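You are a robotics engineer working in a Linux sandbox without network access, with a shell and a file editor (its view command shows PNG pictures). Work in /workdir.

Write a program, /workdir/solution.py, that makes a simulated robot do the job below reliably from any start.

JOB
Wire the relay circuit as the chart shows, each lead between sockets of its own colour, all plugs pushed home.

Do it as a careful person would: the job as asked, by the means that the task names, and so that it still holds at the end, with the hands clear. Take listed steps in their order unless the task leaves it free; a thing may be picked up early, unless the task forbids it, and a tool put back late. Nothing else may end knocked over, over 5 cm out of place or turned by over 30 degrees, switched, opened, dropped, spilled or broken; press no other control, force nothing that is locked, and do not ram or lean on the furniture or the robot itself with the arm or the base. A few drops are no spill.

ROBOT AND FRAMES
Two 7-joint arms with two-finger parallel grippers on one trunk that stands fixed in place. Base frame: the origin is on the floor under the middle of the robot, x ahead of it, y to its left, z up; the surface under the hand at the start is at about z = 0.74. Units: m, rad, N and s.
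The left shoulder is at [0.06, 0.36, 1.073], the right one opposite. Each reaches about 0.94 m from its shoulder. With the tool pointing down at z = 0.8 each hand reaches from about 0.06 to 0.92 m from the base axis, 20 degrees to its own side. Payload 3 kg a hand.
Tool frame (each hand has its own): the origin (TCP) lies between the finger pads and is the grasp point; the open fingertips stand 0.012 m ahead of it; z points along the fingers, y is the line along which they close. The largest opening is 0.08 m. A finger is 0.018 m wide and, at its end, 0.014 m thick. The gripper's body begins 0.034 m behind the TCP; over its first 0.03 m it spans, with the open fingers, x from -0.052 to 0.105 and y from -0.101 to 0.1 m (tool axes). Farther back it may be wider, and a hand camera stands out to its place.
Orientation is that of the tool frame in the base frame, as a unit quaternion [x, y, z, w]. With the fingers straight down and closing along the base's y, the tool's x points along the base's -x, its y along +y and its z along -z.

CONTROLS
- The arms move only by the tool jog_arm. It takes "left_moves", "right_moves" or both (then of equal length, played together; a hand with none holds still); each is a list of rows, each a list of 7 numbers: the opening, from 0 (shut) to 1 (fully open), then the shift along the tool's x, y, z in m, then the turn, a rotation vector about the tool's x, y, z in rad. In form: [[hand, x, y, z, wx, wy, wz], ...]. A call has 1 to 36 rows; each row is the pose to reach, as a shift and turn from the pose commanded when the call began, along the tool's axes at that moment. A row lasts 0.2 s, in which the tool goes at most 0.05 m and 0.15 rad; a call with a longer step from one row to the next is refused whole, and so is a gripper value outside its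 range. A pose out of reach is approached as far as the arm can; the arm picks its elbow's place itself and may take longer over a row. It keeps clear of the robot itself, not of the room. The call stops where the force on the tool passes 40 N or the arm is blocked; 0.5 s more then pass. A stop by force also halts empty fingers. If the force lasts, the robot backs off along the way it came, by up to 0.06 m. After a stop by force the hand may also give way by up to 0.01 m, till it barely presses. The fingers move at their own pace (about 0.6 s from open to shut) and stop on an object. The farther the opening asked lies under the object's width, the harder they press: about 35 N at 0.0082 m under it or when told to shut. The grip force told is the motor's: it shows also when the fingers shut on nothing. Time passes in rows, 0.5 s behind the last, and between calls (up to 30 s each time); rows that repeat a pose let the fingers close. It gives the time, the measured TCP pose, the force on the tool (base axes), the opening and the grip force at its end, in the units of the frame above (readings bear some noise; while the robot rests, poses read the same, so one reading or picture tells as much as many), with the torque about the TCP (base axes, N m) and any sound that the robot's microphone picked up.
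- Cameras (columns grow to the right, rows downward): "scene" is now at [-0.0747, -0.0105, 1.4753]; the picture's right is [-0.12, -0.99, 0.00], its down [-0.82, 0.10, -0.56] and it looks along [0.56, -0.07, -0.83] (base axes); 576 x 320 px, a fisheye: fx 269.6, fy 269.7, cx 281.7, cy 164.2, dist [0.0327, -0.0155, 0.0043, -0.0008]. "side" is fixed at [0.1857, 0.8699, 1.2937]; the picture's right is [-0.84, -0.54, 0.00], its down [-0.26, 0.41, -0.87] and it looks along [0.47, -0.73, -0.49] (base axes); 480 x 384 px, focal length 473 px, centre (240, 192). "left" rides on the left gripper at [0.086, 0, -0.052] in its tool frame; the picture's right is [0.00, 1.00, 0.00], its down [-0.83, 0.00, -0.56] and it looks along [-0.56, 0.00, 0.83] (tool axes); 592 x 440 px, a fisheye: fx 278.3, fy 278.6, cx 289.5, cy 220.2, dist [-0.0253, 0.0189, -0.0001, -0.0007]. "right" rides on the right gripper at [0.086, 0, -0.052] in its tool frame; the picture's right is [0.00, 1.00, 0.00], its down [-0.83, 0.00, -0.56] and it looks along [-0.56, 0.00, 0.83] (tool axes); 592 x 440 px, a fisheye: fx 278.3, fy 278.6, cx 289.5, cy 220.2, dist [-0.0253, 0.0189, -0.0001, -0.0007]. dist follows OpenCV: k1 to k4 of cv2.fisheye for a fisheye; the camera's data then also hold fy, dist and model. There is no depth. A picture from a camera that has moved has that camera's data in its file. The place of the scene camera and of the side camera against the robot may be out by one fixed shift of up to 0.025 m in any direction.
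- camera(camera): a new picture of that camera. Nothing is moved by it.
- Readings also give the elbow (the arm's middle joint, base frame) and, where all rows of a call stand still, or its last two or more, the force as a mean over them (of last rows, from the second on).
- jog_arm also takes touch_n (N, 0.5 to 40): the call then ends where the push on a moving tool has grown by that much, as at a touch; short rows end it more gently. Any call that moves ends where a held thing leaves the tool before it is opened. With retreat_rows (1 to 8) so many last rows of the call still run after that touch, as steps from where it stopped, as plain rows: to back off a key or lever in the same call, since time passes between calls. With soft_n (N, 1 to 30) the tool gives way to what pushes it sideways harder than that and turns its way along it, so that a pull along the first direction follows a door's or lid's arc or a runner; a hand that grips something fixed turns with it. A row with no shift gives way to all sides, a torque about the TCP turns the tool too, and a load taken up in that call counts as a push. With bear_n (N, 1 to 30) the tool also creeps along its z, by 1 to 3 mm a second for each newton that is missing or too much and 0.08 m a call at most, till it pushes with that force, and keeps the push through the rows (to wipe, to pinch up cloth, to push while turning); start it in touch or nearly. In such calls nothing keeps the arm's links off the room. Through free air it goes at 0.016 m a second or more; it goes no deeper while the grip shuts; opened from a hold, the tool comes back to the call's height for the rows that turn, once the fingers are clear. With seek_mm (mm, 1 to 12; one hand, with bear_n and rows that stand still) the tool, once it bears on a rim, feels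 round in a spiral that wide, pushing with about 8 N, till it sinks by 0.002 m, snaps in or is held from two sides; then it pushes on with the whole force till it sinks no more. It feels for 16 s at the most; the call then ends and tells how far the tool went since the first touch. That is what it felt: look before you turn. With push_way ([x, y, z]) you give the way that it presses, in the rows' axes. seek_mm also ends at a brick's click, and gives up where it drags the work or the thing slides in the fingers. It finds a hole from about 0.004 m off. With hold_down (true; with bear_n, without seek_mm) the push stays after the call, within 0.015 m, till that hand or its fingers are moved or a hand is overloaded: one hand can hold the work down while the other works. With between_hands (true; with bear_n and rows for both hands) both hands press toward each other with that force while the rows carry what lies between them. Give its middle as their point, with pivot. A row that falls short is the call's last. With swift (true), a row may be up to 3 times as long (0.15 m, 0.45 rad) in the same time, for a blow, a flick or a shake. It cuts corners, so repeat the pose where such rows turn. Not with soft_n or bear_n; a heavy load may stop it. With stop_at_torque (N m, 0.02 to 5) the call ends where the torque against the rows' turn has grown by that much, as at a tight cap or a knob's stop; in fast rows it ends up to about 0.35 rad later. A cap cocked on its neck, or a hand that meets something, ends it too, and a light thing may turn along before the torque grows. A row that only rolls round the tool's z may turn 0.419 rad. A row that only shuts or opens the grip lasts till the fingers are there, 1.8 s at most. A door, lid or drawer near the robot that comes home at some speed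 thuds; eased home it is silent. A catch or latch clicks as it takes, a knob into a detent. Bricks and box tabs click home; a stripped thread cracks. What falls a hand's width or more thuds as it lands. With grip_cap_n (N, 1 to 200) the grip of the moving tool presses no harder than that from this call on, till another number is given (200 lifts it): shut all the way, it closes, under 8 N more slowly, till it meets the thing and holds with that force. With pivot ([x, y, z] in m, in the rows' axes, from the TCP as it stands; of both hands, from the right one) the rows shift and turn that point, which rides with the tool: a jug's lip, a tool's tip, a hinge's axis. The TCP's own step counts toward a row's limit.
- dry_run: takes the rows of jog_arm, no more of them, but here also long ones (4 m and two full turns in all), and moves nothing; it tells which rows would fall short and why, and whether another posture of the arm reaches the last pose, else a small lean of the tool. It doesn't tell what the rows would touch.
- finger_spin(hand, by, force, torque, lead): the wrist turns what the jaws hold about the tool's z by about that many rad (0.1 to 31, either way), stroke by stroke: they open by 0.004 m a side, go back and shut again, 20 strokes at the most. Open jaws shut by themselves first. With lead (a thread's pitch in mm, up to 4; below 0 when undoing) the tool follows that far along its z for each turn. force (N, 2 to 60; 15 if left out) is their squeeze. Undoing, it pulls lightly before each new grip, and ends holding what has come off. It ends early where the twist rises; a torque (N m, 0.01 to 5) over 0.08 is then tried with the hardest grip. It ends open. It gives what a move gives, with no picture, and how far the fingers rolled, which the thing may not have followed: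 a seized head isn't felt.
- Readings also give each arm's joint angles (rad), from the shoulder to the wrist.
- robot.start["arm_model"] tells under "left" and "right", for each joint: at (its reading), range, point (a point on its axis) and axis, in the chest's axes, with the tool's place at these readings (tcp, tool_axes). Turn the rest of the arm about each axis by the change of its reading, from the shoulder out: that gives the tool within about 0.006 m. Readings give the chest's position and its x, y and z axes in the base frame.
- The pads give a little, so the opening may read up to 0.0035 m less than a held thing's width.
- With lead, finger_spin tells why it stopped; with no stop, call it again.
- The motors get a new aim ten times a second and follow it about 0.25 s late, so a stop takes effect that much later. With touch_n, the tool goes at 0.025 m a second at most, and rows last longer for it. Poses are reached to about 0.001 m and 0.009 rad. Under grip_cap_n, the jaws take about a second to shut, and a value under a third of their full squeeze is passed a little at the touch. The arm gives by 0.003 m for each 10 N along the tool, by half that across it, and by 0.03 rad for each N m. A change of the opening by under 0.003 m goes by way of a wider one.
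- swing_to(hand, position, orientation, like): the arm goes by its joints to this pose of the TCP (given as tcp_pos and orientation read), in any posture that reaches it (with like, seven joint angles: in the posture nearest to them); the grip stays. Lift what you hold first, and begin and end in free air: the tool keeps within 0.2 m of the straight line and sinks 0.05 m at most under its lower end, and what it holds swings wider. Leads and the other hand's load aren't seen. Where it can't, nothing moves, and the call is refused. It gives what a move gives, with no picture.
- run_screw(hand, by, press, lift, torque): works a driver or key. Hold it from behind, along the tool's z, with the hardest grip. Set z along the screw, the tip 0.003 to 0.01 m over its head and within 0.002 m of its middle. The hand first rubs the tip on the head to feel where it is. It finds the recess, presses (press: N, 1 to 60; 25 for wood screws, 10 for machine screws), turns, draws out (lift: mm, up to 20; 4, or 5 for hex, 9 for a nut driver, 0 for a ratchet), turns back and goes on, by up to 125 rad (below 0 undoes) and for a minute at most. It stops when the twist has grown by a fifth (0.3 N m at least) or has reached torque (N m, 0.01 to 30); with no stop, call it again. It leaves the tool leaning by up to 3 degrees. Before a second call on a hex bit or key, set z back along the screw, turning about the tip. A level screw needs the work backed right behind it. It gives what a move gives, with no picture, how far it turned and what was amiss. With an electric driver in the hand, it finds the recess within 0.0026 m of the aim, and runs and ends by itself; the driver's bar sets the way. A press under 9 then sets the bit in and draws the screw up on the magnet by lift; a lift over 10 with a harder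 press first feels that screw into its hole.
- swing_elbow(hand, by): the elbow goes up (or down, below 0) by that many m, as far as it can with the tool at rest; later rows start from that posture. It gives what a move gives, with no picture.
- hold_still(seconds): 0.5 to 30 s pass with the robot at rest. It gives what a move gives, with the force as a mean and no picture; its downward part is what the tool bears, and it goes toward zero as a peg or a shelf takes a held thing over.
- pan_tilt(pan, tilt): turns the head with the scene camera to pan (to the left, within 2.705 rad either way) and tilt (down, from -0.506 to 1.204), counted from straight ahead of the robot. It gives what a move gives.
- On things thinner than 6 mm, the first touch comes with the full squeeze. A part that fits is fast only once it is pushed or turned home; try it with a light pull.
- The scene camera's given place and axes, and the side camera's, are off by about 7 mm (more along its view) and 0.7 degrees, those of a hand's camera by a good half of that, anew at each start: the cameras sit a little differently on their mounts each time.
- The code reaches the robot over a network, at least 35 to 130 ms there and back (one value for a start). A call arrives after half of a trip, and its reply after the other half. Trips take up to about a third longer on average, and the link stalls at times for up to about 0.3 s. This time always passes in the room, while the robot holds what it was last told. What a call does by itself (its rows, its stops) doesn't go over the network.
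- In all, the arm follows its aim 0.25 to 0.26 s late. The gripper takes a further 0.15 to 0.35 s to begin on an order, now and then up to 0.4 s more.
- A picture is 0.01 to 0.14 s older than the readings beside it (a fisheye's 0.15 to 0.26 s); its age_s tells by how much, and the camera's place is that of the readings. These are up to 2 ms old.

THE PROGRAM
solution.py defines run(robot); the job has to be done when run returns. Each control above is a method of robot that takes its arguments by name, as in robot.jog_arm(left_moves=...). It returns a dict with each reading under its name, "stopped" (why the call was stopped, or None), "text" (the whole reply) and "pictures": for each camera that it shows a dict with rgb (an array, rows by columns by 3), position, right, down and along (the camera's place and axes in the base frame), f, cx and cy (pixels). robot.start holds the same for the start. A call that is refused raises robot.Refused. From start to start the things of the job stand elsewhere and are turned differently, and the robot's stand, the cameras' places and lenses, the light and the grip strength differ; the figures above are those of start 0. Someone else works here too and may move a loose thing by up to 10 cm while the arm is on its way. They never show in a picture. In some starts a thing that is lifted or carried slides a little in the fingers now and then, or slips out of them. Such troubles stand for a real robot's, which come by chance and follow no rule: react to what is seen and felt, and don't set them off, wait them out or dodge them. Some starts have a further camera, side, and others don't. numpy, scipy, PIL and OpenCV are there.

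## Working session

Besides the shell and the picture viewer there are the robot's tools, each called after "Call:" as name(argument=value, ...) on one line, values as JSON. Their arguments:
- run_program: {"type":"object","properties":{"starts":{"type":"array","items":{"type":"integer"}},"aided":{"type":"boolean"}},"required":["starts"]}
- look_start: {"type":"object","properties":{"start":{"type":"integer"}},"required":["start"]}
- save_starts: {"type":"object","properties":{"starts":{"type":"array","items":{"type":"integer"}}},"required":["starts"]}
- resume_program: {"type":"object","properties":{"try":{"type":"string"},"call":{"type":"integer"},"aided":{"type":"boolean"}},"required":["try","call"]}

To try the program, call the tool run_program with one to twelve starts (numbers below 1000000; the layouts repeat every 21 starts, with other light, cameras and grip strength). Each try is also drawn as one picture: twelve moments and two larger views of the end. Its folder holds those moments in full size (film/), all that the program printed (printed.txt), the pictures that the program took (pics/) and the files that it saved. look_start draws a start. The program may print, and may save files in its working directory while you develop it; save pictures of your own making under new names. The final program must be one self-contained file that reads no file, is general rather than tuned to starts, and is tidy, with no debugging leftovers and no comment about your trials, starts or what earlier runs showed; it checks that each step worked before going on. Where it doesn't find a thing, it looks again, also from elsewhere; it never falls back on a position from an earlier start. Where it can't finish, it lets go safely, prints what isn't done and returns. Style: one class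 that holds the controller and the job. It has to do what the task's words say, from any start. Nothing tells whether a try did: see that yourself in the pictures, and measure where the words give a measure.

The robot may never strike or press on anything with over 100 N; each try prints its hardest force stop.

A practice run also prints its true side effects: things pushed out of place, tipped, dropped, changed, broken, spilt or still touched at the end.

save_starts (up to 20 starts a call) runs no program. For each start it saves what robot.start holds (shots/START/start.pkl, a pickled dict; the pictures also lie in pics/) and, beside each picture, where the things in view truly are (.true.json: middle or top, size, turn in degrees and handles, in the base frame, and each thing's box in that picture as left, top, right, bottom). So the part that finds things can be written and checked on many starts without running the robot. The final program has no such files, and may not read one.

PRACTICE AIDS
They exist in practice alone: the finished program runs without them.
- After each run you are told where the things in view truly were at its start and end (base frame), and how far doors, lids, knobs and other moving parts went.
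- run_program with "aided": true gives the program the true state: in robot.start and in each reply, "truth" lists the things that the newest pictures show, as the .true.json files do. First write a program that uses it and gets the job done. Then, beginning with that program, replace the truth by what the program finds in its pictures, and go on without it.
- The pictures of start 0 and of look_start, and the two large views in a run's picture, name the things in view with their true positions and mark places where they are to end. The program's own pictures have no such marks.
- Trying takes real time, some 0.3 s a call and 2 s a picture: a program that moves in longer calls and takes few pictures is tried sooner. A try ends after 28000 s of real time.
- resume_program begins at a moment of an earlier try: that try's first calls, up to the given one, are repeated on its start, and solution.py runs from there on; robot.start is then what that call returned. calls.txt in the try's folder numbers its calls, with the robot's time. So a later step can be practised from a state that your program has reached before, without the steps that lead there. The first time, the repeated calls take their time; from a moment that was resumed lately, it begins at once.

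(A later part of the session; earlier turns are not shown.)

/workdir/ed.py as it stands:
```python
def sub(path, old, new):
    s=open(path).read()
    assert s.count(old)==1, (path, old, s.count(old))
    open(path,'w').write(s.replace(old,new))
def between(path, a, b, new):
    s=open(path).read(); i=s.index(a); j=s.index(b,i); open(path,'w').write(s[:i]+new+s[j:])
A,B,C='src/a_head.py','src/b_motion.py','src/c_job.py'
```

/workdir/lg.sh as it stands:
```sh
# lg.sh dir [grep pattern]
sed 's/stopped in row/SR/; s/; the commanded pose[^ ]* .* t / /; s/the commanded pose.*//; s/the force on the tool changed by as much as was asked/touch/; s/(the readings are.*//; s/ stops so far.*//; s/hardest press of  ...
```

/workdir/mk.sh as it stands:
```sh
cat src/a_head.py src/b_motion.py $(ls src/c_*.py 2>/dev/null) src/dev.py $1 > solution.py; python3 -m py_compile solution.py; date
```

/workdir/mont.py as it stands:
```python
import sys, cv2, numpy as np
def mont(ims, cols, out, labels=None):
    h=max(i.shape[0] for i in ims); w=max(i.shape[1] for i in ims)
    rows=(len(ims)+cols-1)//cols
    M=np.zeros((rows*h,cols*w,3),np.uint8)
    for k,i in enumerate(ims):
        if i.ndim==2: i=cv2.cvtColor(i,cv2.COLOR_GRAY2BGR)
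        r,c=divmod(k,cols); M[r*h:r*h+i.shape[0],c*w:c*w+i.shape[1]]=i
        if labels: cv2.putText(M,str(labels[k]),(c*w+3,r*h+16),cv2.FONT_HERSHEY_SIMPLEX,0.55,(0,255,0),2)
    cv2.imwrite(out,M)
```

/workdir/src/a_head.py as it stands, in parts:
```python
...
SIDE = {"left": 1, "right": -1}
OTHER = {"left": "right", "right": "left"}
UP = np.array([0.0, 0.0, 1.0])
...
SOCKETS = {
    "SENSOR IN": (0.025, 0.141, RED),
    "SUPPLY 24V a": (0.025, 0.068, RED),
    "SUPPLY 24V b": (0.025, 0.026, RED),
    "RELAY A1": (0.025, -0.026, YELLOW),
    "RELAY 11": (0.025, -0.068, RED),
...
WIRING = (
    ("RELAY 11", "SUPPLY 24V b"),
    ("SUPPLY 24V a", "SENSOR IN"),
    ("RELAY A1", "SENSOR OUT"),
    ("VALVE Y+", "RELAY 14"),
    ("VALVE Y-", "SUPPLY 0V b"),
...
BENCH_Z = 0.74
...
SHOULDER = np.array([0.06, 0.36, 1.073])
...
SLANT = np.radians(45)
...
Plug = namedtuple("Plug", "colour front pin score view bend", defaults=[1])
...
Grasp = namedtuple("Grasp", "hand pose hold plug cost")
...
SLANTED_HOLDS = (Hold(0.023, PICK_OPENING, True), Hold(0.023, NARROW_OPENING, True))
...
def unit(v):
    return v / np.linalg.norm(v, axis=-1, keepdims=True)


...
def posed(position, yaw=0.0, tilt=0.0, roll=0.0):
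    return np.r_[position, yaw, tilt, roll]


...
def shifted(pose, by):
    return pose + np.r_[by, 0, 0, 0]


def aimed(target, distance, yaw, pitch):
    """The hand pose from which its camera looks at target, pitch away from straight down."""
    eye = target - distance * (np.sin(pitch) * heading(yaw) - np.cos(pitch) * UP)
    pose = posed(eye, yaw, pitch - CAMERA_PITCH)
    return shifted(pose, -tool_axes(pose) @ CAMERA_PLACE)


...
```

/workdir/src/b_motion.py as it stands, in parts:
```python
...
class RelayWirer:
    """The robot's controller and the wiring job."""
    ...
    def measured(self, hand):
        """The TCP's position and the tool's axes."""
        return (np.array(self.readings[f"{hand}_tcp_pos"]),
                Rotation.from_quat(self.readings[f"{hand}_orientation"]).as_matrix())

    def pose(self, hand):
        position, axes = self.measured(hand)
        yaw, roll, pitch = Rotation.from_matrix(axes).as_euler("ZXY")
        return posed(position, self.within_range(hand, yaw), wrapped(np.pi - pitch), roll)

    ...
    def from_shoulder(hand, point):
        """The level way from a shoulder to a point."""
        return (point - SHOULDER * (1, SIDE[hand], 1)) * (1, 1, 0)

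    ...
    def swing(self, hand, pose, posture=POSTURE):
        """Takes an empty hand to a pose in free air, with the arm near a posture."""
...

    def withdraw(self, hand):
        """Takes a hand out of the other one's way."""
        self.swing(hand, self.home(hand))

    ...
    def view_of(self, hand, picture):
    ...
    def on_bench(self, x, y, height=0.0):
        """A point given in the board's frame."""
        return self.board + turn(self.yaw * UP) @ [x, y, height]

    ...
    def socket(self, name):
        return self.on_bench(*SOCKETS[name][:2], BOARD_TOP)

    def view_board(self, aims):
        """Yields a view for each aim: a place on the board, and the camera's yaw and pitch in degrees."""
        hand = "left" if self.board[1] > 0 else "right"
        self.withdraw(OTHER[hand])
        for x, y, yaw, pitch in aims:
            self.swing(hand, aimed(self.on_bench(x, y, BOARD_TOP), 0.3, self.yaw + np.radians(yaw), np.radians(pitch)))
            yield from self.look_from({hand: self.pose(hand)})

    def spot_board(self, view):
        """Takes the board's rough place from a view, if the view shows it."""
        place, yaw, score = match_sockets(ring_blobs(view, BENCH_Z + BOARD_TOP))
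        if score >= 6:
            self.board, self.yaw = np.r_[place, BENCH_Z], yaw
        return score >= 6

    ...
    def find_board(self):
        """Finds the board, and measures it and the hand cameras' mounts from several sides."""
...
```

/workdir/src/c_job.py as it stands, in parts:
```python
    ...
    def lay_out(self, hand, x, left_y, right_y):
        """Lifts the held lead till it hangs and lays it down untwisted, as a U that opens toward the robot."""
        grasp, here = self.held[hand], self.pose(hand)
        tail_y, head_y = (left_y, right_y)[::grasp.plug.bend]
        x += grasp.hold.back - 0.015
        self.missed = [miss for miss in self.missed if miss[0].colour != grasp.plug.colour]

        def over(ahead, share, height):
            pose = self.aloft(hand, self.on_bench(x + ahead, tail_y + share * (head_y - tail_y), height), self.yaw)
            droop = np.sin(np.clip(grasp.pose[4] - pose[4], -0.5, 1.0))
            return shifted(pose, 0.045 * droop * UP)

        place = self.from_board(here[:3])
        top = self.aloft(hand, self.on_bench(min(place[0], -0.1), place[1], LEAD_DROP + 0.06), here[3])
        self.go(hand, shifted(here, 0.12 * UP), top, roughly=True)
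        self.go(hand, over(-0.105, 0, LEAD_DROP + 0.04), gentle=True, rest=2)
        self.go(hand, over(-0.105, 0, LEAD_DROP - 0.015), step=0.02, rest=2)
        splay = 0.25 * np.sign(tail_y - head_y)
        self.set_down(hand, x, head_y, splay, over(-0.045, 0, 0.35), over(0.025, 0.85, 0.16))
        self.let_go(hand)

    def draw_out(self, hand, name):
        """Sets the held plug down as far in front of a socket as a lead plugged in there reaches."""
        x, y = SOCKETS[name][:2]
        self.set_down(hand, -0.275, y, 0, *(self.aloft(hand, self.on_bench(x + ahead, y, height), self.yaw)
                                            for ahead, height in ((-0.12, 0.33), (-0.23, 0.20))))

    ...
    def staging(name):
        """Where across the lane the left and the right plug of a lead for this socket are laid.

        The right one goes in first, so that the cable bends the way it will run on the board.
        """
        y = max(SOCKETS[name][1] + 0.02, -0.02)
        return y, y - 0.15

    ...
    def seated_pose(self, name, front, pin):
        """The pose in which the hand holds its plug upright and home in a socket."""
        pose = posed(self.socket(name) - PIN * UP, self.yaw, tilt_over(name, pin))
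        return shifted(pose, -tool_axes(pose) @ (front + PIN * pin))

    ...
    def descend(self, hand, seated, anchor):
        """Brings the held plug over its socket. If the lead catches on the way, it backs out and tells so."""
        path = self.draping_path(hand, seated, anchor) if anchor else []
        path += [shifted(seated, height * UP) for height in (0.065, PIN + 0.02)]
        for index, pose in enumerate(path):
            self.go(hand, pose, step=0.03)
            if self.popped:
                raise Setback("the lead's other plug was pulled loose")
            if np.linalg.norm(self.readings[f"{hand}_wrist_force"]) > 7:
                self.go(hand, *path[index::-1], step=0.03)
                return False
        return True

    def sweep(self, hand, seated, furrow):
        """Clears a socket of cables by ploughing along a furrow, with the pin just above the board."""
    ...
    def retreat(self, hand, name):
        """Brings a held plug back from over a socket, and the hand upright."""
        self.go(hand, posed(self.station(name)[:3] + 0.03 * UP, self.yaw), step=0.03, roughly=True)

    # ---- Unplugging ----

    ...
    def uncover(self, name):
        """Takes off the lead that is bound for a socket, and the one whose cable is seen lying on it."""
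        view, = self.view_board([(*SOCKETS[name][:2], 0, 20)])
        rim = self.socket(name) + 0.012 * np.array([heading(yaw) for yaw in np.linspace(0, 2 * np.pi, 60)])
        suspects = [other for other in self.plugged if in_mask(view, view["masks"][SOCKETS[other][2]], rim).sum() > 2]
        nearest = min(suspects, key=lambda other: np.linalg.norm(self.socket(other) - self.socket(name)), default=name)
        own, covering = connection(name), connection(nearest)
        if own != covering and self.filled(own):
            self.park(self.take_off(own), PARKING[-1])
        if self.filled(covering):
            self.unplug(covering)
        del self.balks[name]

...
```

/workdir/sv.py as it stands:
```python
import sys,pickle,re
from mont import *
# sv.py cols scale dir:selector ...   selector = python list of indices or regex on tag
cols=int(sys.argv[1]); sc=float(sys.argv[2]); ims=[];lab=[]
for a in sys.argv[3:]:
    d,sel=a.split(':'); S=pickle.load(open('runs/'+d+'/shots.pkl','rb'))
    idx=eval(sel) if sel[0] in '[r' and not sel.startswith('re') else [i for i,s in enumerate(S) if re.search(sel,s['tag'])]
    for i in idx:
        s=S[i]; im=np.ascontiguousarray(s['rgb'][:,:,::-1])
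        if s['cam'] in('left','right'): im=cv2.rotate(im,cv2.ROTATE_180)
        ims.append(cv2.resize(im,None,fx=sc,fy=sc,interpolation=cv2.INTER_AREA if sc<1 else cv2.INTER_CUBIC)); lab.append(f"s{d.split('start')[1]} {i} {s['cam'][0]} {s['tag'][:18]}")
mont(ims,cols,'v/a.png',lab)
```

```bash
cd /workdir; cat > eb4.py <<'E'
import pickle,glob,sys,numpy as np,collections
np.set_printoptions(precision=1,suppress=True,linewidth=200)
C=collections.defaultdict(list); n=0
for f in sorted(glob.glob(f'runs/{sys.argv[1]}_*/out.pkl')):
    R=pickle.load(open(f,'rb'))
    for r in R:
        last=r['q'][-1]; flip=last[2][1]<-0.39 and last[1][0]>1.8
        C[r['var']].append((flip,min(q[2][1] for q in r['q']),max(q[2][1] for q in r['q'])))
        if 'err' in r: print(r['err'])
        if flip or ('text' in r and n<4):
            n+=not flip
            print(f.split('/')[1][4:],r['var'],r['name'][-4:],'%.0f'%np.degrees(r['tilt']),'FLIP' if flip else '',*['%s%s%.2f'%(q[0][:2],np.array(q[1])[[0,1,4,5]],q[2][1]) for q in r['q'][1:5]])
for v,x in C.items(): x=np.array(x); print(v,len(x),x[:,0].sum(),x[:,1].min(),x[:,2].max())
print([r['text'] for r in R if 'text' in r][0])
E
python3 eb4.py 026; python3 -c "
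import pickle; s=pickle.load(open('shots/0/start.pkl','rb')); 
for j in s['arm_model']['right']['joints'] if 'joints' in s['arm_model']['right'] else [s['arm_model']['right']]: print(j)"
```

```text
start17 1 Y 14 42  st[2.1 1.  2.1 0.3]-0.07 el[2.1 1.3 2.  0.5]-0.06 d0[2.  1.1 1.4 0.8]-0.08 d1[1.4 1.  1.4 0.8]-0.11
start17 2 Y 14 42  st[2.  1.  2.1 0.3]-0.07 d0[2.1 0.9 1.2 0.6]-0.12 el[2.  1.1 1.4 0.8]-0.08 d1[1.4 1.  1.4 0.8]-0.11
start17 1 Y 14 44  st[2.  1.  2.1 0.3]-0.07 el[2.1 1.2 2.  0.5]-0.06 d0[2.  1.1 1.4 0.7]-0.08 d1[1.4 1.  1.4 0.7]-0.11
start17 2 Y 14 44  st[2.  1.  2.1 0.3]-0.08 d0[2.1 0.8 1.2 0.5]-0.13 el[2.  1.1 1.4 0.7]-0.09 d1[1.4 1.  1.4 0.7]-0.12
start17 1 0V b 42 FLIP st[ 1.9  0.7 -0.1 -0.2]-0.13 el[ 1.9  0.7 -0.8 -0.2]-0.13 d0[ 2.9  0.4 -0.1  0.3]-0.29 d1[ 2.4 -0.4 -1.   0.4]-0.43
start17 1 4V b 44 FLIP st[ 1.9  0.7 -0.1 -0.2]-0.13 el[ 1.9  0.7 -0.5 -0.2]-0.13 d0[ 2.6  0.3 -0.4  0.3]-0.28 d1[ 2.5 -0.4 -1.1  0.5]-0.41
start17 1 4V b 51 FLIP st[ 1.9  0.7 -0.3 -0.2]-0.13 el[ 1.9  0.7 -0.9 -0.2]-0.13 d0[ 2.6  0.3 -0.8  0.2]-0.28 d1[ 2.5 -0.5 -1.4  0.5]-0.42
start17 0 4V b 42 FLIP st[ 1.9  0.7 -0.2 -0.2]-0.13 d0[ 2.5  0.3 -0.2  0.3]-0.27 d1[ 2.5 -0.5 -1.1  0.6]-0.42
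start17 1 4V b 42 FLIP st[ 1.9  0.7 -0.2 -0.2]-0.13 el[ 1.9  0.7 -0.5 -0.2]-0.13 d0[ 2.6  0.2 -0.3  0.3]-0.29 d1[ 2.5 -0.5 -1.1  0.6]-0.42
start2 1 Y 14 45 FLIP st[ 1.8  0.7 -0.3 -0.2]-0.13 el[ 1.8  0.7 -1.  -0.2]-0.12 d0[ 2.5  0.2 -0.6  0.3]-0.30 d1[ 2.5 -0.5 -1.2  0.6]-0.41
start2 1 Y 14 44 FLIP st[ 1.8  0.8 -1.3 -0.2]-0.12 el[ 1.8  0.8 -1.3 -0.2]-0.12 d0[ 1.8 -0.3 -1.2  0.6]-0.42 d1[ 2.5 -0.6 -1.3  0.7]-0.43
start2 2 Y 14 44 FLIP st[ 1.8  0.8 -1.3 -0.3]-0.12 d0[ 1.8 -0.3 -1.2  0.6]-0.42 d1[ 2.5 -0.6 -1.3  0.7]-0.43
start2 1 Y 14 47 FLIP st[ 1.8  0.7 -0.2 -0.2]-0.13 el[ 1.8  0.8 -1.2 -0.3]-0.12 d0[ 2.6  0.2 -0.6  0.2]-0.30 d1[ 2.6 -0.5 -1.3  0.6]-0.41
start2 1 Y 14 43 FLIP st[ 1.8  0.7 -0.4 -0.2]-0.13 el[ 1.8  0.7 -0.9 -0.2]-0.12 d0[ 2.5  0.2 -0.4  0.3]-0.29 d1[ 2.6 -0.5 -1.1  0.6]-0.41
start2 0 0V b 51 FLIP st[ 1.7  0.6 -1.   0.1]-0.15 d0[ 2.6  0.3 -0.7  0.2]-0.27 d1[ 2.5 -0.6 -1.6  0.6]-0.43
start20 1 Y 14 50 FLIP st[ 1.8  0.6 -0.1 -0.3]-0.14 el[ 1.8  0.9 -1.2 -0.4]-0.09 d0[ 2.6  0.2 -0.6  0.1]-0.30 d1[ 2.4 -0.5 -1.3  0.5]-0.42
start20 1 Y 14 50 FLIP st[ 1.8  0.6 -0.1 -0.3]-0.14 el[ 1.8  0.9 -1.2 -0.5]-0.09 d0[ 2.6  0.2 -0.7  0.1]-0.29 d1[ 2.5 -0.4 -1.3  0.4]-0.41
start20 1 Y 14 42 FLIP st[ 1.8  0.6  0.  -0.3]-0.15 el[ 1.8  0.9 -1.1 -0.4]-0.09 d0[ 2.6  0.2 -0.3  0.3]-0.29 d1[ 2.5 -0.4 -1.   0.5]-0.41
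start20 0 Y 14 42 FLIP st[ 1.8  0.6 -0.2 -0.3]-0.14 d0[ 2.5  0.3 -0.1  0.3]-0.27 d1[ 2.5 -0.5 -1.1  0.6]-0.42
start20 1 Y 14 42 FLIP st[ 1.8  0.6  0.1 -0.3]-0.15 el[ 1.8  0.9 -1.1 -0.4]-0.09 d0[ 2.6  0.2 -0.3  0.3]-0.30 d1[ 2.5 -0.4 -1.   0.5]-0.41
start20 1 Y 14 44 FLIP st[ 1.8  0.6  0.  -0.3]-0.14 el[ 1.8  0.9 -1.1 -0.4]-0.09 d0[ 2.6  0.2 -0.4  0.3]-0.29 d1[ 2.5 -0.4 -1.1  0.5]-0.41
start4 0 Y 14 40 FLIP st[ 1.8  0.6 -0.2 -0.3]-0.14 d0[ 2.5  0.3 -0.1  0.3]-0.28 d1[ 2.5 -0.4 -1.   0.6]-0.41
start4 1 Y 14 40 FLIP st[ 1.8  0.6 -0.1 -0.3]-0.14 el[ 1.8  0.9 -1.2 -0.5]-0.09 d0[ 2.6  0.3 -0.2  0.3]-0.29 d1[ 2.5 -0.4 -0.9  0.6]-0.40
start4 1 Y 14 44 FLIP st[ 1.8  0.6 -0.2 -0.3]-0.14 el[ 1.8  0.9 -1.2 -0.4]-0.09 d0[ 2.6  0.3 -0.3  0.3]-0.29 d1[ 2.5 -0.4 -1.1  0.5]-0.41
start4 1 Y 14 47 FLIP st[ 1.8  0.6  0.  -0.3]-0.15 el[ 1.8  0.9 -1.1 -0.4]-0.09 d0[ 2.6  0.3 -0.5  0.2]-0.29 d1[ 2.5 -0.4 -1.2  0.5]-0.42
start4 0 Y 14 44 FLIP st[ 1.8  0.6 -0.2 -0.3]-0.14 d0[ 2.5  0.3 -0.1  0.2]-0.27 d1[ 2.4 -0.5 -1.1  0.6]-0.43
start4 1 Y 14 44 FLIP st[ 1.8  0.6 -0.2 -0.3]-0.14 el[ 1.8  1.  -1.2 -0.5]-0.09 d0[ 2.6  0.3 -0.3  0.3]-0.29 d1[ 2.5 -0.4 -1.1  0.5]-0.41
start6 0 0V b 41 FLIP st[ 1.9  0.7 -0.6 -0.2]-0.13 d0[ 2.8  0.4 -0.1  0.3]-0.28 d1[ 2.4 -0.4 -1.   0.5]-0.43
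start6 1 0V b 41 FLIP st[ 1.9  0.7 -0.6 -0.2]-0.13 el[ 1.9  0.7 -0.2 -0.2]-0.13 d0[2.7 0.4 0.  0.3]-0.27 d1[ 2.4 -0.4 -1.   0.5]-0.43
start6 0 0V b 42 FLIP st[ 1.9  0.7 -0.4 -0.2]-0.13 d0[ 2.8  0.4 -0.   0.3]-0.28 d1[ 2.4 -0.4 -1.1  0.5]-0.43
start6 1 0V b 42 FLIP st[ 1.9  0.7 -0.4 -0.2]-0.13 el[ 1.9  0.7 -0.4 -0.2]-0.13 d0[ 2.8  0.4 -0.   0.3]-0.28 d1[ 2.4 -0.4 -1.1  0.5]-0.43
start6 0 0V b 41 FLIP st[ 1.9  0.7 -0.4 -0.2]-0.13 d0[ 2.8  0.4 -0.   0.3]-0.28 d1[ 2.3 -0.4 -1.   0.5]-0.43
start6 1 0V b 41 FLIP st[ 1.9  0.7 -0.4 -0.2]-0.13 el[ 1.9  0.7 -0.4 -0.2]-0.12 d0[2.8 0.4 0.  0.3]-0.28 d1[ 2.4 -0.4 -1.   0.5]-0.43
start7 1 Y 14 49 FLIP st[ 1.8  0.6  0.  -0.3]-0.15 el[ 1.9  0.9 -1.1 -0.5]-0.09 d0[ 2.7  0.3 -0.6  0.2]-0.30 d1[ 2.4 -0.4 -1.3  0.4]-0.42
start7 0 Y 14 42 FLIP st[ 1.9  0.6 -0.2 -0.3]-0.14 d0[ 2.6  0.3 -0.1  0.3]-0.28 d1[ 2.4 -0.4 -1.1  0.5]-0.42
start7 1 Y 14 42 FLIP st[ 1.8  0.6 -0.2 -0.3]-0.14 el[ 1.9  0.9 -1.1 -0.5]-0.09 d0[ 2.7  0.3 -0.2  0.3]-0.29 d1[ 2.4 -0.4 -1.   0.5]-0.41
0 66 9.0 -0.433 -0.0763
1 66 22.0 -0.4814 -0.0571
2 66 1.0 -0.4335 -0.0611
time: 30.0
left_tcp_pos: [0.5209, 0.3609, 1.0391]
left_orientation: [0.001, 0.991, -0.002, -0.131]
left_wrist_force: [-0.2, 0.4, -1.1]
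left_torque: [-0.01, 0.0, -0.01]
left_opening: 0.0802
left_grasp_force: 0.0
left_joint angles: [0.017, -0.072, -0.019, 2.197, 0.0, 1.278, -0.005]
left_elbow: [0.1208
{'at': [0.39619, 0.07575, 0.08221, 2.00957, -0.00716, 1.05627, 0.48136], 'range': [[-2.86234, 2.86234], [-1.72788, 1.72788], [-2.86234, 2.86234], [0.10472, 3.03687], [-2.86234, 2.86234], [-0.57596, 3.12414], [-3.64774, 2.07694]], 'point': [[0.06, -0.36, 0.0], [0.06, -0.36, 0.0], [0.0821, -0.3508, 0.3151], [0.1551, -0.3129, 0.3089], [0.4876, -0.1397, 0.1918], [0.4876, -0.1397, 0.1918], [0.5656, -0.0989, 0.0848]], 'axis': [[0.0, 0.0, 1.0], [-0.3859, 0.9225, 0.0], [0.0698, 0.0292, 0.9971], [-0.4602, 0.8878, 0.0062], [0.7715, 0.4034, -0.492], [-0.4633, 0.8862, 0.0], [0.0001, 0.0, -1.0]], 'slides': [False, False, False, False, False, False, False], 'tcp': [0.5656, -0.0989, -0.0152], 'tool_axes': [[-1.0, -0.0003, -0.0001], [-0.0003, 1.0, 0.0], [0.0001, 0.0, -1.0]]}
```

```bash
cd /workdir; cat > eb5.py <<'E'
import sys,re,glob,numpy as np,collections
for f in sorted(sum([glob.glob(f'runs/{r}_*/log.txt') for r in sys.argv[1:]],[])):
    L={'L':[],'R':[]}
    for l in open(f):
        m=re.match(r'\s+\[(\d+)\] (\w+)',l)
        if m:
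            for h,p,e,q in re.findall(r' ([LR])\d+ \[([^\]]*)\] .*? elb(-?[\d.]+) q\[([^\]]*)\]',l):
                L[h].append((m[1],m[2],np.round(eval(p),2).tolist(),abs(float(e)),eval(q)[:2]))
    for h,l in L.items():
        bad=[x[4][0]>1.6 and x[4][1]<-0.25 or x[3]>0.46 for x in l]
        for i in range(1,len(l)):
            if bad[i] and not bad[i-1]:
                j=i
                while j<len(l) and bad[j]: j+=1
                print(f.split('/')[1],h,*l[i-1],'->',*l[i][1:],'max',max(x[3] for x in l[i:j]))
E
python3 eb5.py 020 022 024 025; grep -l "leant" runs/0[12]*/log.txt
```

```text
020_start44 R 476 plug_in [0.53, 0.05, 0.92] 0.37 (-0.4, 0.8) -> set_down [0.37, -0.12, 0.79] 0.51 (-0.7, 1.3) max 0.51
020_start47 R 104 drape [0.61, -0.07, 1.14] 0.28 (2.4, 0.2) -> drape [0.77, -0.13, 1.13] 0.41 (2.6, -0.6) max 0.47
020_start52 R 407 plug_in [0.53, -0.05, 0.92] 0.13 (1.9, 0.7) -> set_down [0.37, -0.22, 0.78] 0.46 (2.5, -0.7) max 0.47
020_start52 R 439 drape [0.56, -0.16, 1.13] 0.26 (2.6, 0.4) -> drape [0.77, -0.25, 1.11] 0.43 (2.4, -0.5) max 0.47
020_start57 L 524 plug_in [0.54, 0.14, 0.92] 0.15 (1.8, 0.6) -> set_down [0.37, 0.05, 0.78] 0.41 (2.7, -1.1) max 0.46
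020_start61 R 469 drape [0.61, -0.11, 1.14] 0.28 (2.5, 0.2) -> drape [0.82, -0.2, 1.11] 0.43 (2.5, -0.7) max 0.47
022_start83 R 481 plug_in [0.54, -0.1, 0.92] 0.14 (1.8, 0.6) -> set_down [0.37, -0.17, 0.78] 0.45 (2.6, -0.8) max 0.46
022_start83 R 926 descend [0.61, -0.15, 1.14] 0.27 (2.5, 0.3) -> descend [0.77, -0.2, 1.13] 0.42 (2.4, -0.5) max 0.57
024_start45 R 136 lay_out [0.58, -0.06, 1.22] 0.41 (-0.6, 0.7) -> lay_out [0.34, -0.15, 1.19] 0.49 (-1.1, 0.7) max 0.5
024_start46 R 204 descend [0.61, -0.07, 1.14] 0.29 (2.4, 0.2) -> descend [0.77, -0.13, 1.13] 0.4 (2.6, -0.6) max 0.46
024_start46 R 222 swing [0.52, -0.43, 1.04] 0.37 (-0.0, -0.1) -> swing [0.6, -0.0, 1.01] 0.44 (2.5, -1.0) max 0.54
024_start46 R 243 lay_out [0.55, -0.1, 1.22] 0.29 (1.6, 0.1) -> lay_out [0.29, -0.2, 1.19] 0.51 (1.5, -0.7) max 0.52
024_start75 R 116 lay_out [0.29, -0.1, 1.18] 0.41 (1.6, -0.4) -> lay_out [0.29, -0.1, 1.13] 0.41 (1.7, -0.4) max 0.41
024_start83 R 248 descend [0.61, -0.06, 1.14] 0.3 (2.4, 0.1) -> descend [0.77, -0.13, 1.13] 0.4 (2.6, -0.6) max 0.44
024_start83 R 264 swing [0.52, -0.43, 1.04] 0.37 (0.0, -0.1) -> swing [0.61, -0.0, 1.02] 0.43 (2.5, -0.9) max 0.53
025_start101 R 81 descend [0.61, -0.11, 1.14] 0.3 (2.3, 0.1) -> descend [0.77, -0.18, 1.12] 0.4 (2.6, -0.4) max 0.5
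025_start101 R 227 look_from [0.64, -0.11, 1.01] 0.29 (0.3, 0.4) -> swing [0.59, -0.05, 1.0] 0.49 (2.3, -1.0) max 0.56
025_start101 R 632 descend [0.56, -0.17, 1.13] 0.28 (2.5, 0.3) -> descend [0.77, -0.25, 1.11] 0.42 (2.5, -0.4) max 0.53
025_start101 R 704 plug_in [0.54, -0.01, 0.92] 0.13 (1.8, 0.7) -> descend [0.55, -0.07, 1.14] 0.4 (1.9, -0.3) max 0.48
025_start83 R 731 descend [0.61, -0.14, 1.14] 0.31 (2.4, 0.1) -> descend [0.77, -0.2, 1.13] 0.41 (2.5, -0.4) max 0.57
025_start83 R 1270 descend [0.61, -0.15, 1.14] 0.29 (2.3, 0.2) -> descend [0.77, -0.2, 1.13] 0.41 (2.5, -0.4) max 0.54
025_start83 R 1343 plug_in [0.54, -0.0, 0.92] 0.13 (1.9, 0.7) -> descend [0.56, -0.11, 1.13] 0.43 (1.9, -0.4) max 0.48
025_start84 L 401 lay_out [0.41, 0.16, 1.22] 0.33 (0.3, -0.2) -> lay_out [0.27, 0.53, 1.21] 0.54 (0.6, -0.9) max 0.55
025_start84 L 784 descend [0.56, 0.08, 1.14] 0.28 (2.4, 0.2) -> descend [0.77, 0.07, 1.11] 0.38 (2.7, -0.6) max 0.56
025_start87 R 378 lay_out [0.58, -0.05, 1.22] 0.4 (-0.6, 0.7) -> lay_out [0.34, -0.15, 1.19] 0.49 (-1.1, 0.8) max 0.5
025_start88 R 344 descend [0.61, -0.14, 1.14] 0.29 (2.2, 0.2) -> descend [0.77, -0.2, 1.13] 0.4 (2.5, -0.4) max 0.57
025_start88 R 568 let_go [0.37, -0.17, 0.81] 0.23 (-1.7, -0.3) -> swing [0.37, -0.17, 1.0] 0.47 (-1.8, 0.5) max 0.47
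025_start88 R 617 descend [0.61, -0.15, 1.14] 0.3 (2.3, 0.1) -> descend [0.77, -0.2, 1.13] 0.4 (2.5, -0.4) max 0.54
025_start96 L 918 descend [0.56, 0.08, 1.14] 0.28 (2.4, 0.2) -> descend [0.77, 0.07, 1.11] 0.39 (2.7, -0.6) max 0.58
025_start98 R 601 lay_out [0.39, -0.15, 1.19] 0.46 (-1.1, 0.6) -> lay_out [0.39, -0.15, 1.13] 0.48 (-1.1, 0.6) max 0.48
runs/010_start2/log.txt
runs/011_start2/log.txt
runs/020_start44/log.txt
runs/022_start83/log.txt
runs/025_start83/log.txt
runs/025_start88/log.txt
```

```bash
cd /workdir; python3 sv.py 3 0.9 "025_start98:[148,172,174,184,154,180]" && echo ok; sh lg.sh runs/025_start39 . 230 | grep -v "shot " | grep -B3 -A1 -E "40 N|through: out" | sed 's/^   //' | cut -c1-215
```

```text
ok
[433] look_closely t=732.9 R17 [0.3955, -0.0963, 0.8233] F[0.31, 0.45, -0.41] op50.0 elb-0.28 q[0.3, 0.3, 0.4, -0.4, 0.7]  
[435] pick t=734.4 R3 [0.3926, -0.0946, 0.7792] F[0.0, -0.2, 0.4] op26.3 elb-0.27 q[0.3, 0.4, 0.3, -0.5, 0.6]  
[436] lower t=736.5 R8 [0.3926, -0.0948, 0.7548] F[0.5, 0.1, -0.3] op26.3 elb-0.26 q[0.4, 0.5, 0.3, -0.5, 0.6]  
[437] grip t=737.5 R1 [0.3921, -0.0947, 0.7545] F[-0.53, -0.27, 2.4] op16.0 elb-0.26 q[0.4, 0.5, 0.3, -0.5, 0.6] SR 1: the force on the tool passed its limit at 40 N 
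[438] grip t=738.6 R1 [0.3926, -0.0944, 0.7547] F[0.11, -0.09, 0.04] op11.8 elb-0.26 q[0.4, 0.5, 0.3, -0.5, 0.6]  
--
[596] descend t=1048.8 L7 [0.8186, 0.0986, 0.9435] F[0.5, 0.0, 0.1] op11.6 elb0.16 q[0.9, 0.9, -0.8, -0.1, -0.2]  
[597] descend t=1050.6 L6 [0.6621, 0.1614, 0.9228] F[0.0, -1.7, 0.1] op11.6 elb0.14 q[1.3, 0.8, -1.0, -0.0, -0.5]  
[598] descend t=1051.5 L2 [0.6634, 0.1608, 0.8906] F[-0.4, 0.1, -0.4] op11.6 elb0.12 q[1.3, 0.9, -0.9, -0.0, -0.6]   left hand out of reach, approached as far as the arm can:row 2 (row 2: joint 6 at its end (1 is at
RELAY A1 to SENSOR OUT: the left hand didn't get through: out of reach
[599] retreat t=1053.8 L8 [0.5865, -0.0065, 0.9489] F[-0.3, -0.3, -0.1] op11.6 elb0.22 q[0.9, 0.4, -0.3, 0.2, 0.9]  
```

View /workdir/v/a.png

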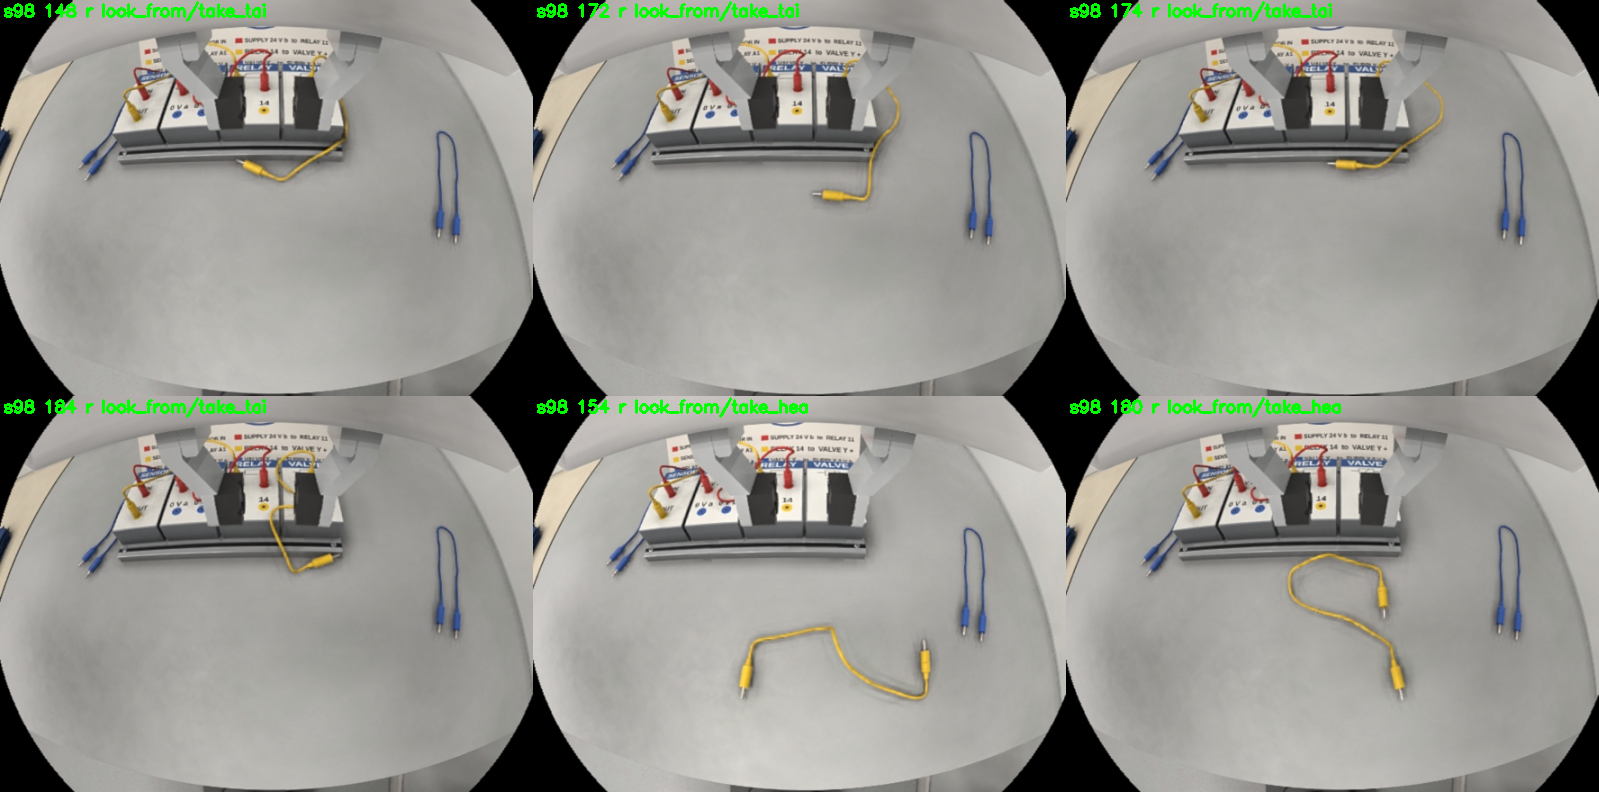

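```bash
cd /workdir; grep -h "leant" runs/020_start44/log.txt runs/025_start88/log.txt | cut -c1-420 | head -8; cat rp.py
```

```text
   [487] set_down t=865.5 real 20/1713 R21 [0.371, -0.1207, 0.7921] F[-0.5, -0.1, -0.4] op12.2 elb-0.51 q[-0.7, 1.3, 1.2, -0.7, 1.4] stopped in row 21 (right hand): the arm was blocked (forearm on something outside); the commanded pose is now   the right forearm leant on something, up to 61 N: hardest press of base, trunk or arm so far:38 N stops so far:1
   [489] swing t=867.7 real 2/1717 R6 [0.3715, -0.1192, 0.8264] F[-0.3, -0.1, 0.0] op21.0 elb-0.51 q[-0.8, 1.2, 1.2, -0.6, 1.4] stopped in row 3 (right hand): the arm was blocked; the commanded pose is now the measured one  the right forearm leant on something, up to 18 N: hardest press of base, trunk or arm so far:38 N stops so far:2
   [490] swing t=870.5 real 3/1720 R0 [0.5202, -0.3806, 1.0404] F[-0.2, 0.1, -1.2] op21.0 elb-0.36 q[-0.2, -0.1, 0.2, 0.0, 1.3]   the right forearm leant on something, up to 13 N: hardest press of base, trunk or arm so far:38 N stops so far:2
   [351] retreat t=592.4 real 5/1036 R7 [0.5374, -0.1707, 0.9505] F[-0.3, 0.4, -0.1] op11.6 elb-0.57 q[2.1, -1.2, -1.5, -1.2, 1.4]   the right forearm leant on something, up to 7 N:
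   [355] let_go t=600.4 real 2/1056 R2 [0.3691, -0.1688, 0.8018] F[0.4, -0.2, 0.0] op21.2 elb-0.57 q[2.2, -1.4, -1.9, -0.9, 1.5] stopped in row 2 (right hand): the arm was blocked; the commanded pose is now the measured one  the right forearm leant on something, up to 22 N: stops so far:1
   [356] swing t=602.0 real 2/1057 R5 [0.3676, -0.1676, 0.8068] F[-0.2, -0.2, 0.5] op21.2 elb-0.56 q[2.2, -1.3, -1.9, -0.8, 1.4] stopped in row 2 (right hand): the arm was blocked; the commanded pose is now the measured one  the right forearm leant on something, up to 27 N: stops so far:2
   [357] swing t=603.9 real 2/1059 R0 [0.3789, -0.1721, 0.8179] F[0.4, -0.5, -0.2] op21.2 elb-0.55 q[2.2, -1.2, -1.9, -0.7, 1.4] stopped (right hand): the arm was blocked (forearm on something outside); the commanded pose is now the measur  the right forearm leant on something, up to 33 N: stops so far:3
   [358] swing t=605.2 real 2/1061 R12 [0.3786, -0.1716, 0.9042] F[-0.6, 0.4, -0.7] op21.2 elb-0.56 q[2.1, -1.1, -1.7, -0.6, 1.5] stopped in row 4 (right hand): the arm was blocked; the commanded pose is now the measured one  the right forearm leant on something, up to 18 N: stops so far:4
# replay helper: rebuild a RelayWirer at a shot
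import pickle,sys
exec(open('src/a_head.py').read()+open('src/b_motion.py').read()+open('src/c_job.py').read())
np.set_printoptions(precision=4, suppress=True, linewidth=170)
from mont import mont
_cache={}
def shots(run):
    if run not in _cache: _cache.clear(); _cache[run]=pickle.load(open(f'runs/{run}/shots.pkl','rb'))
    return _cache[run]
class R:
    Refused=KeyError
    def __init__(s,rep): s.start=rep
def at(run,i):
    s=shots(run)[i]; w=RelayWirer(R(s['rep'])); st=s['state']
    w.board,w.yaw,w.mount,w.plugged=st['board'],st['yaw'],st['mount'],st['plugged']
    v=w.view_of(s['cam'],s); v['rgb']=s['rgb']
    return w,v,s
```

```bash
cd /workdir; cat > /tmp/e.py <<'E'
from ed import *
sub(B,'''    def withdraw(self, hand):''','''    def elbow_inward(self, hand):
        """How far the elbow stands inward of the upright plane through shoulder and wrist."""
        position, axes = self.measured(hand)
        wrist, elbow = (self.from_shoulder(hand, np.array(point))
                        for point in (position - 0.25 * axes[:, 2], self.readings[f"{hand}_elbow"]))
        return SIDE[hand] * np.cross(elbow, unit(wrist))[2]

    def tend_elbow(self, hand):
        """Keeps the elbow off the wall: one that is poised over a twisted shoulder would tip outward."""
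        if self.readings[f"{hand}_joint angles"][0] > 1.4 and 0 < self.elbow_inward(hand) < 0.16:
            self.readings = self.robot.swing_elbow(hand=hand, by=-0.05)
        if self.elbow_inward(hand) < -0.03:
            self.readings = self.robot.swing_elbow(hand=hand, by=0.2)

    def withdraw(self, hand):''')
sub(B,'''        hand = "left" if self.board[1] > 0 else "right"
        self.withdraw(OTHER[hand])
        for x, y, yaw''','''        hand = "left" if self.on_bench(*aims[0][:2])[1] > 0 else "right"
        self.withdraw(OTHER[hand])
        for x, y, yaw''')
sub(C,"[(*SOCKETS[name][:2], 0, 20)]","[(*SOCKETS[name][:2], 0, 32)]")
sub(C,"self.socket(name) + 0.012 * np.array","self.socket(name) + 0.014 * np.array")
sub(C,"""                self.go(hand, *path[index::-1], step=0.03)
                return False
""","""                self.go(hand, *path[index::-1], step=0.03)
                return False
            if pose[2] > SHOULDER[2]:
                self.tend_elbow(hand)
""")
sub(C,"""self.yaw), step=0.03, roughly=True)
""","""self.yaw), step=0.03, roughly=True)
        self.tend_elbow(hand)
""")
sub(C,"""        self.go(hand, shifted(here, 0.12 * UP), top, roughly=True)
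""","""        self.go(hand, shifted(here, 0.12 * UP), top, roughly=True)
        self.tend_elbow(hand)
""")
E
PYTHONPATH=. python3 /tmp/e.py
cat > e15.py <<'E'
def run(robot):
    t0=time.time(); out=[]; hand='right'; rec=dict(q=[])
    def note(tag): rec['q'].append((tag,list(w.readings[hand+'_joint angles']),list(w.readings[hand+'_elbow']),list(w.pose(hand)),w.elbow_inward(hand),'leant' in w.readings['text']))
    class W(RelayWirer):
        def go(s,*a,**k):
            try: RelayWirer.go(s,*a,**k)
            finally: note(sys._getframe(1).f_code.co_name)
        def tend_elbow(s,h):
            r=s.readings; RelayWirer.tend_elbow(s,h)
            if r is not s.readings: note('EL')
        def lower(s,*a): return 0
        def let_go(s,*a): pass
        def check_hold(s,*a): pass
    w=W(robot)
    views=[w.view_of(h,robot.start['pictures'][h]) for h in SIDE]
    if not any(w.spot_board(v) for v in views): w.find_board()
    rng=np.random.default_rng(int(robot.start['left_tcp_pos'][0]*1e4))
    w.withdraw('left'); w.opening[hand]=0.012
    while time.time()-t0<900:
        ends=WIRING[rng.choice([0,0,2,3,3,4,5])]; k=int(rng.random()<0.7 and ends!=WIRING[2]); name=ends[k]; anchor=ends[0] if k else None
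        tilt=np.radians(rng.uniform(38,52)); y=w.staging(ends[0])[1-k]-k*rng.uniform(0,0.12)
        grab=posed(w.on_bench(rng.uniform(-0.27,-0.19),y,0.076),rng.uniform(-0.9,0.9),-SLANT)
        n=rng.choice([0,1,1,2]); end=rng.choice(['out','lay'])
        rec=dict(board=w.board,name=name,tilt=tilt,var=(int(n),str(end)),q=[]); out.append(rec)
        try:
            w.swing(hand,aimed(w.on_bench(-0.14,y),0.36,0,np.radians(24)))
            w.go(hand,grab); w.held[hand]=Grasp(hand,grab,SLANTED_HOLDS[0],Plug(0,0,0,0,0,int(rng.choice([1,-1]))),0)
            here,station=w.pose(hand),w.station(name)
            w.go(hand,posed(np.r_[here[:2],BENCH_Z+0.12],here[3],-SLANT/2),posed(station[:3],w.yaw),station,step=0.03)
            pin=np.array([np.sin(tilt),0,np.cos(tilt)]); seated=w.seated_pose(name,0.023*pin,pin)
            for i in range(n):
                if i: w.go(hand,shifted(seated,0.08*UP),station,step=0.03)
                w.descend(hand,seated,anchor)
            if n: w.go(hand,shifted(w.pose(hand),0.06*UP))
            w.retreat(hand,name)
            if end=='out': w.draw_out(hand,ends[0])
            else: w.lay_out(hand,-0.26,*w.staging(ends[0]))
        except w.troubles as t: rec['err']=str(t)[:100]
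    pickle.dump(out,open('out.pkl','wb')); print(len(out))
E
cat > eb4.py <<'E'
import pickle,glob,sys,numpy as np,collections
np.set_printoptions(precision=1,suppress=True,linewidth=200)
N=0; el=collections.Counter(); jit=[]
for f in sorted(glob.glob(f'runs/{sys.argv[1]}_*/out.pkl')):
    for r in pickle.load(open(f,'rb')):
        N+=1; Q=r['q']
        if not Q: continue
        for a,b in zip(Q,Q[1:]):
            if b[0]=='EL': el[a[0],b[4]>a[4] and a[4]>0]+=1; jit.append(np.linalg.norm(np.subtract(a[3],b[3])[:3])*1000)
        m=min(q[2][1] for q in Q); gap=m-(r['board'][1]-0.535)
        if m<-0.43 or gap<0.06 or 'err' in r:
            print(f.split('/')[1][4:],r['var'],r['name'][-4:],'%.0f gap %.2f'%(np.degrees(r['tilt']),gap),r.get('err',''),any(q[5] for q in Q),*['%s%s%.2f'%(q[0][:2],np.array(q[1])[[0,1]],-q[2][1]) for q in Q[1:]])
print(N,el,np.percentile(jit,[50,90,100]))
E
sh mk.sh e15.py
```

```text
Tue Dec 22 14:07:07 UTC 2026
```

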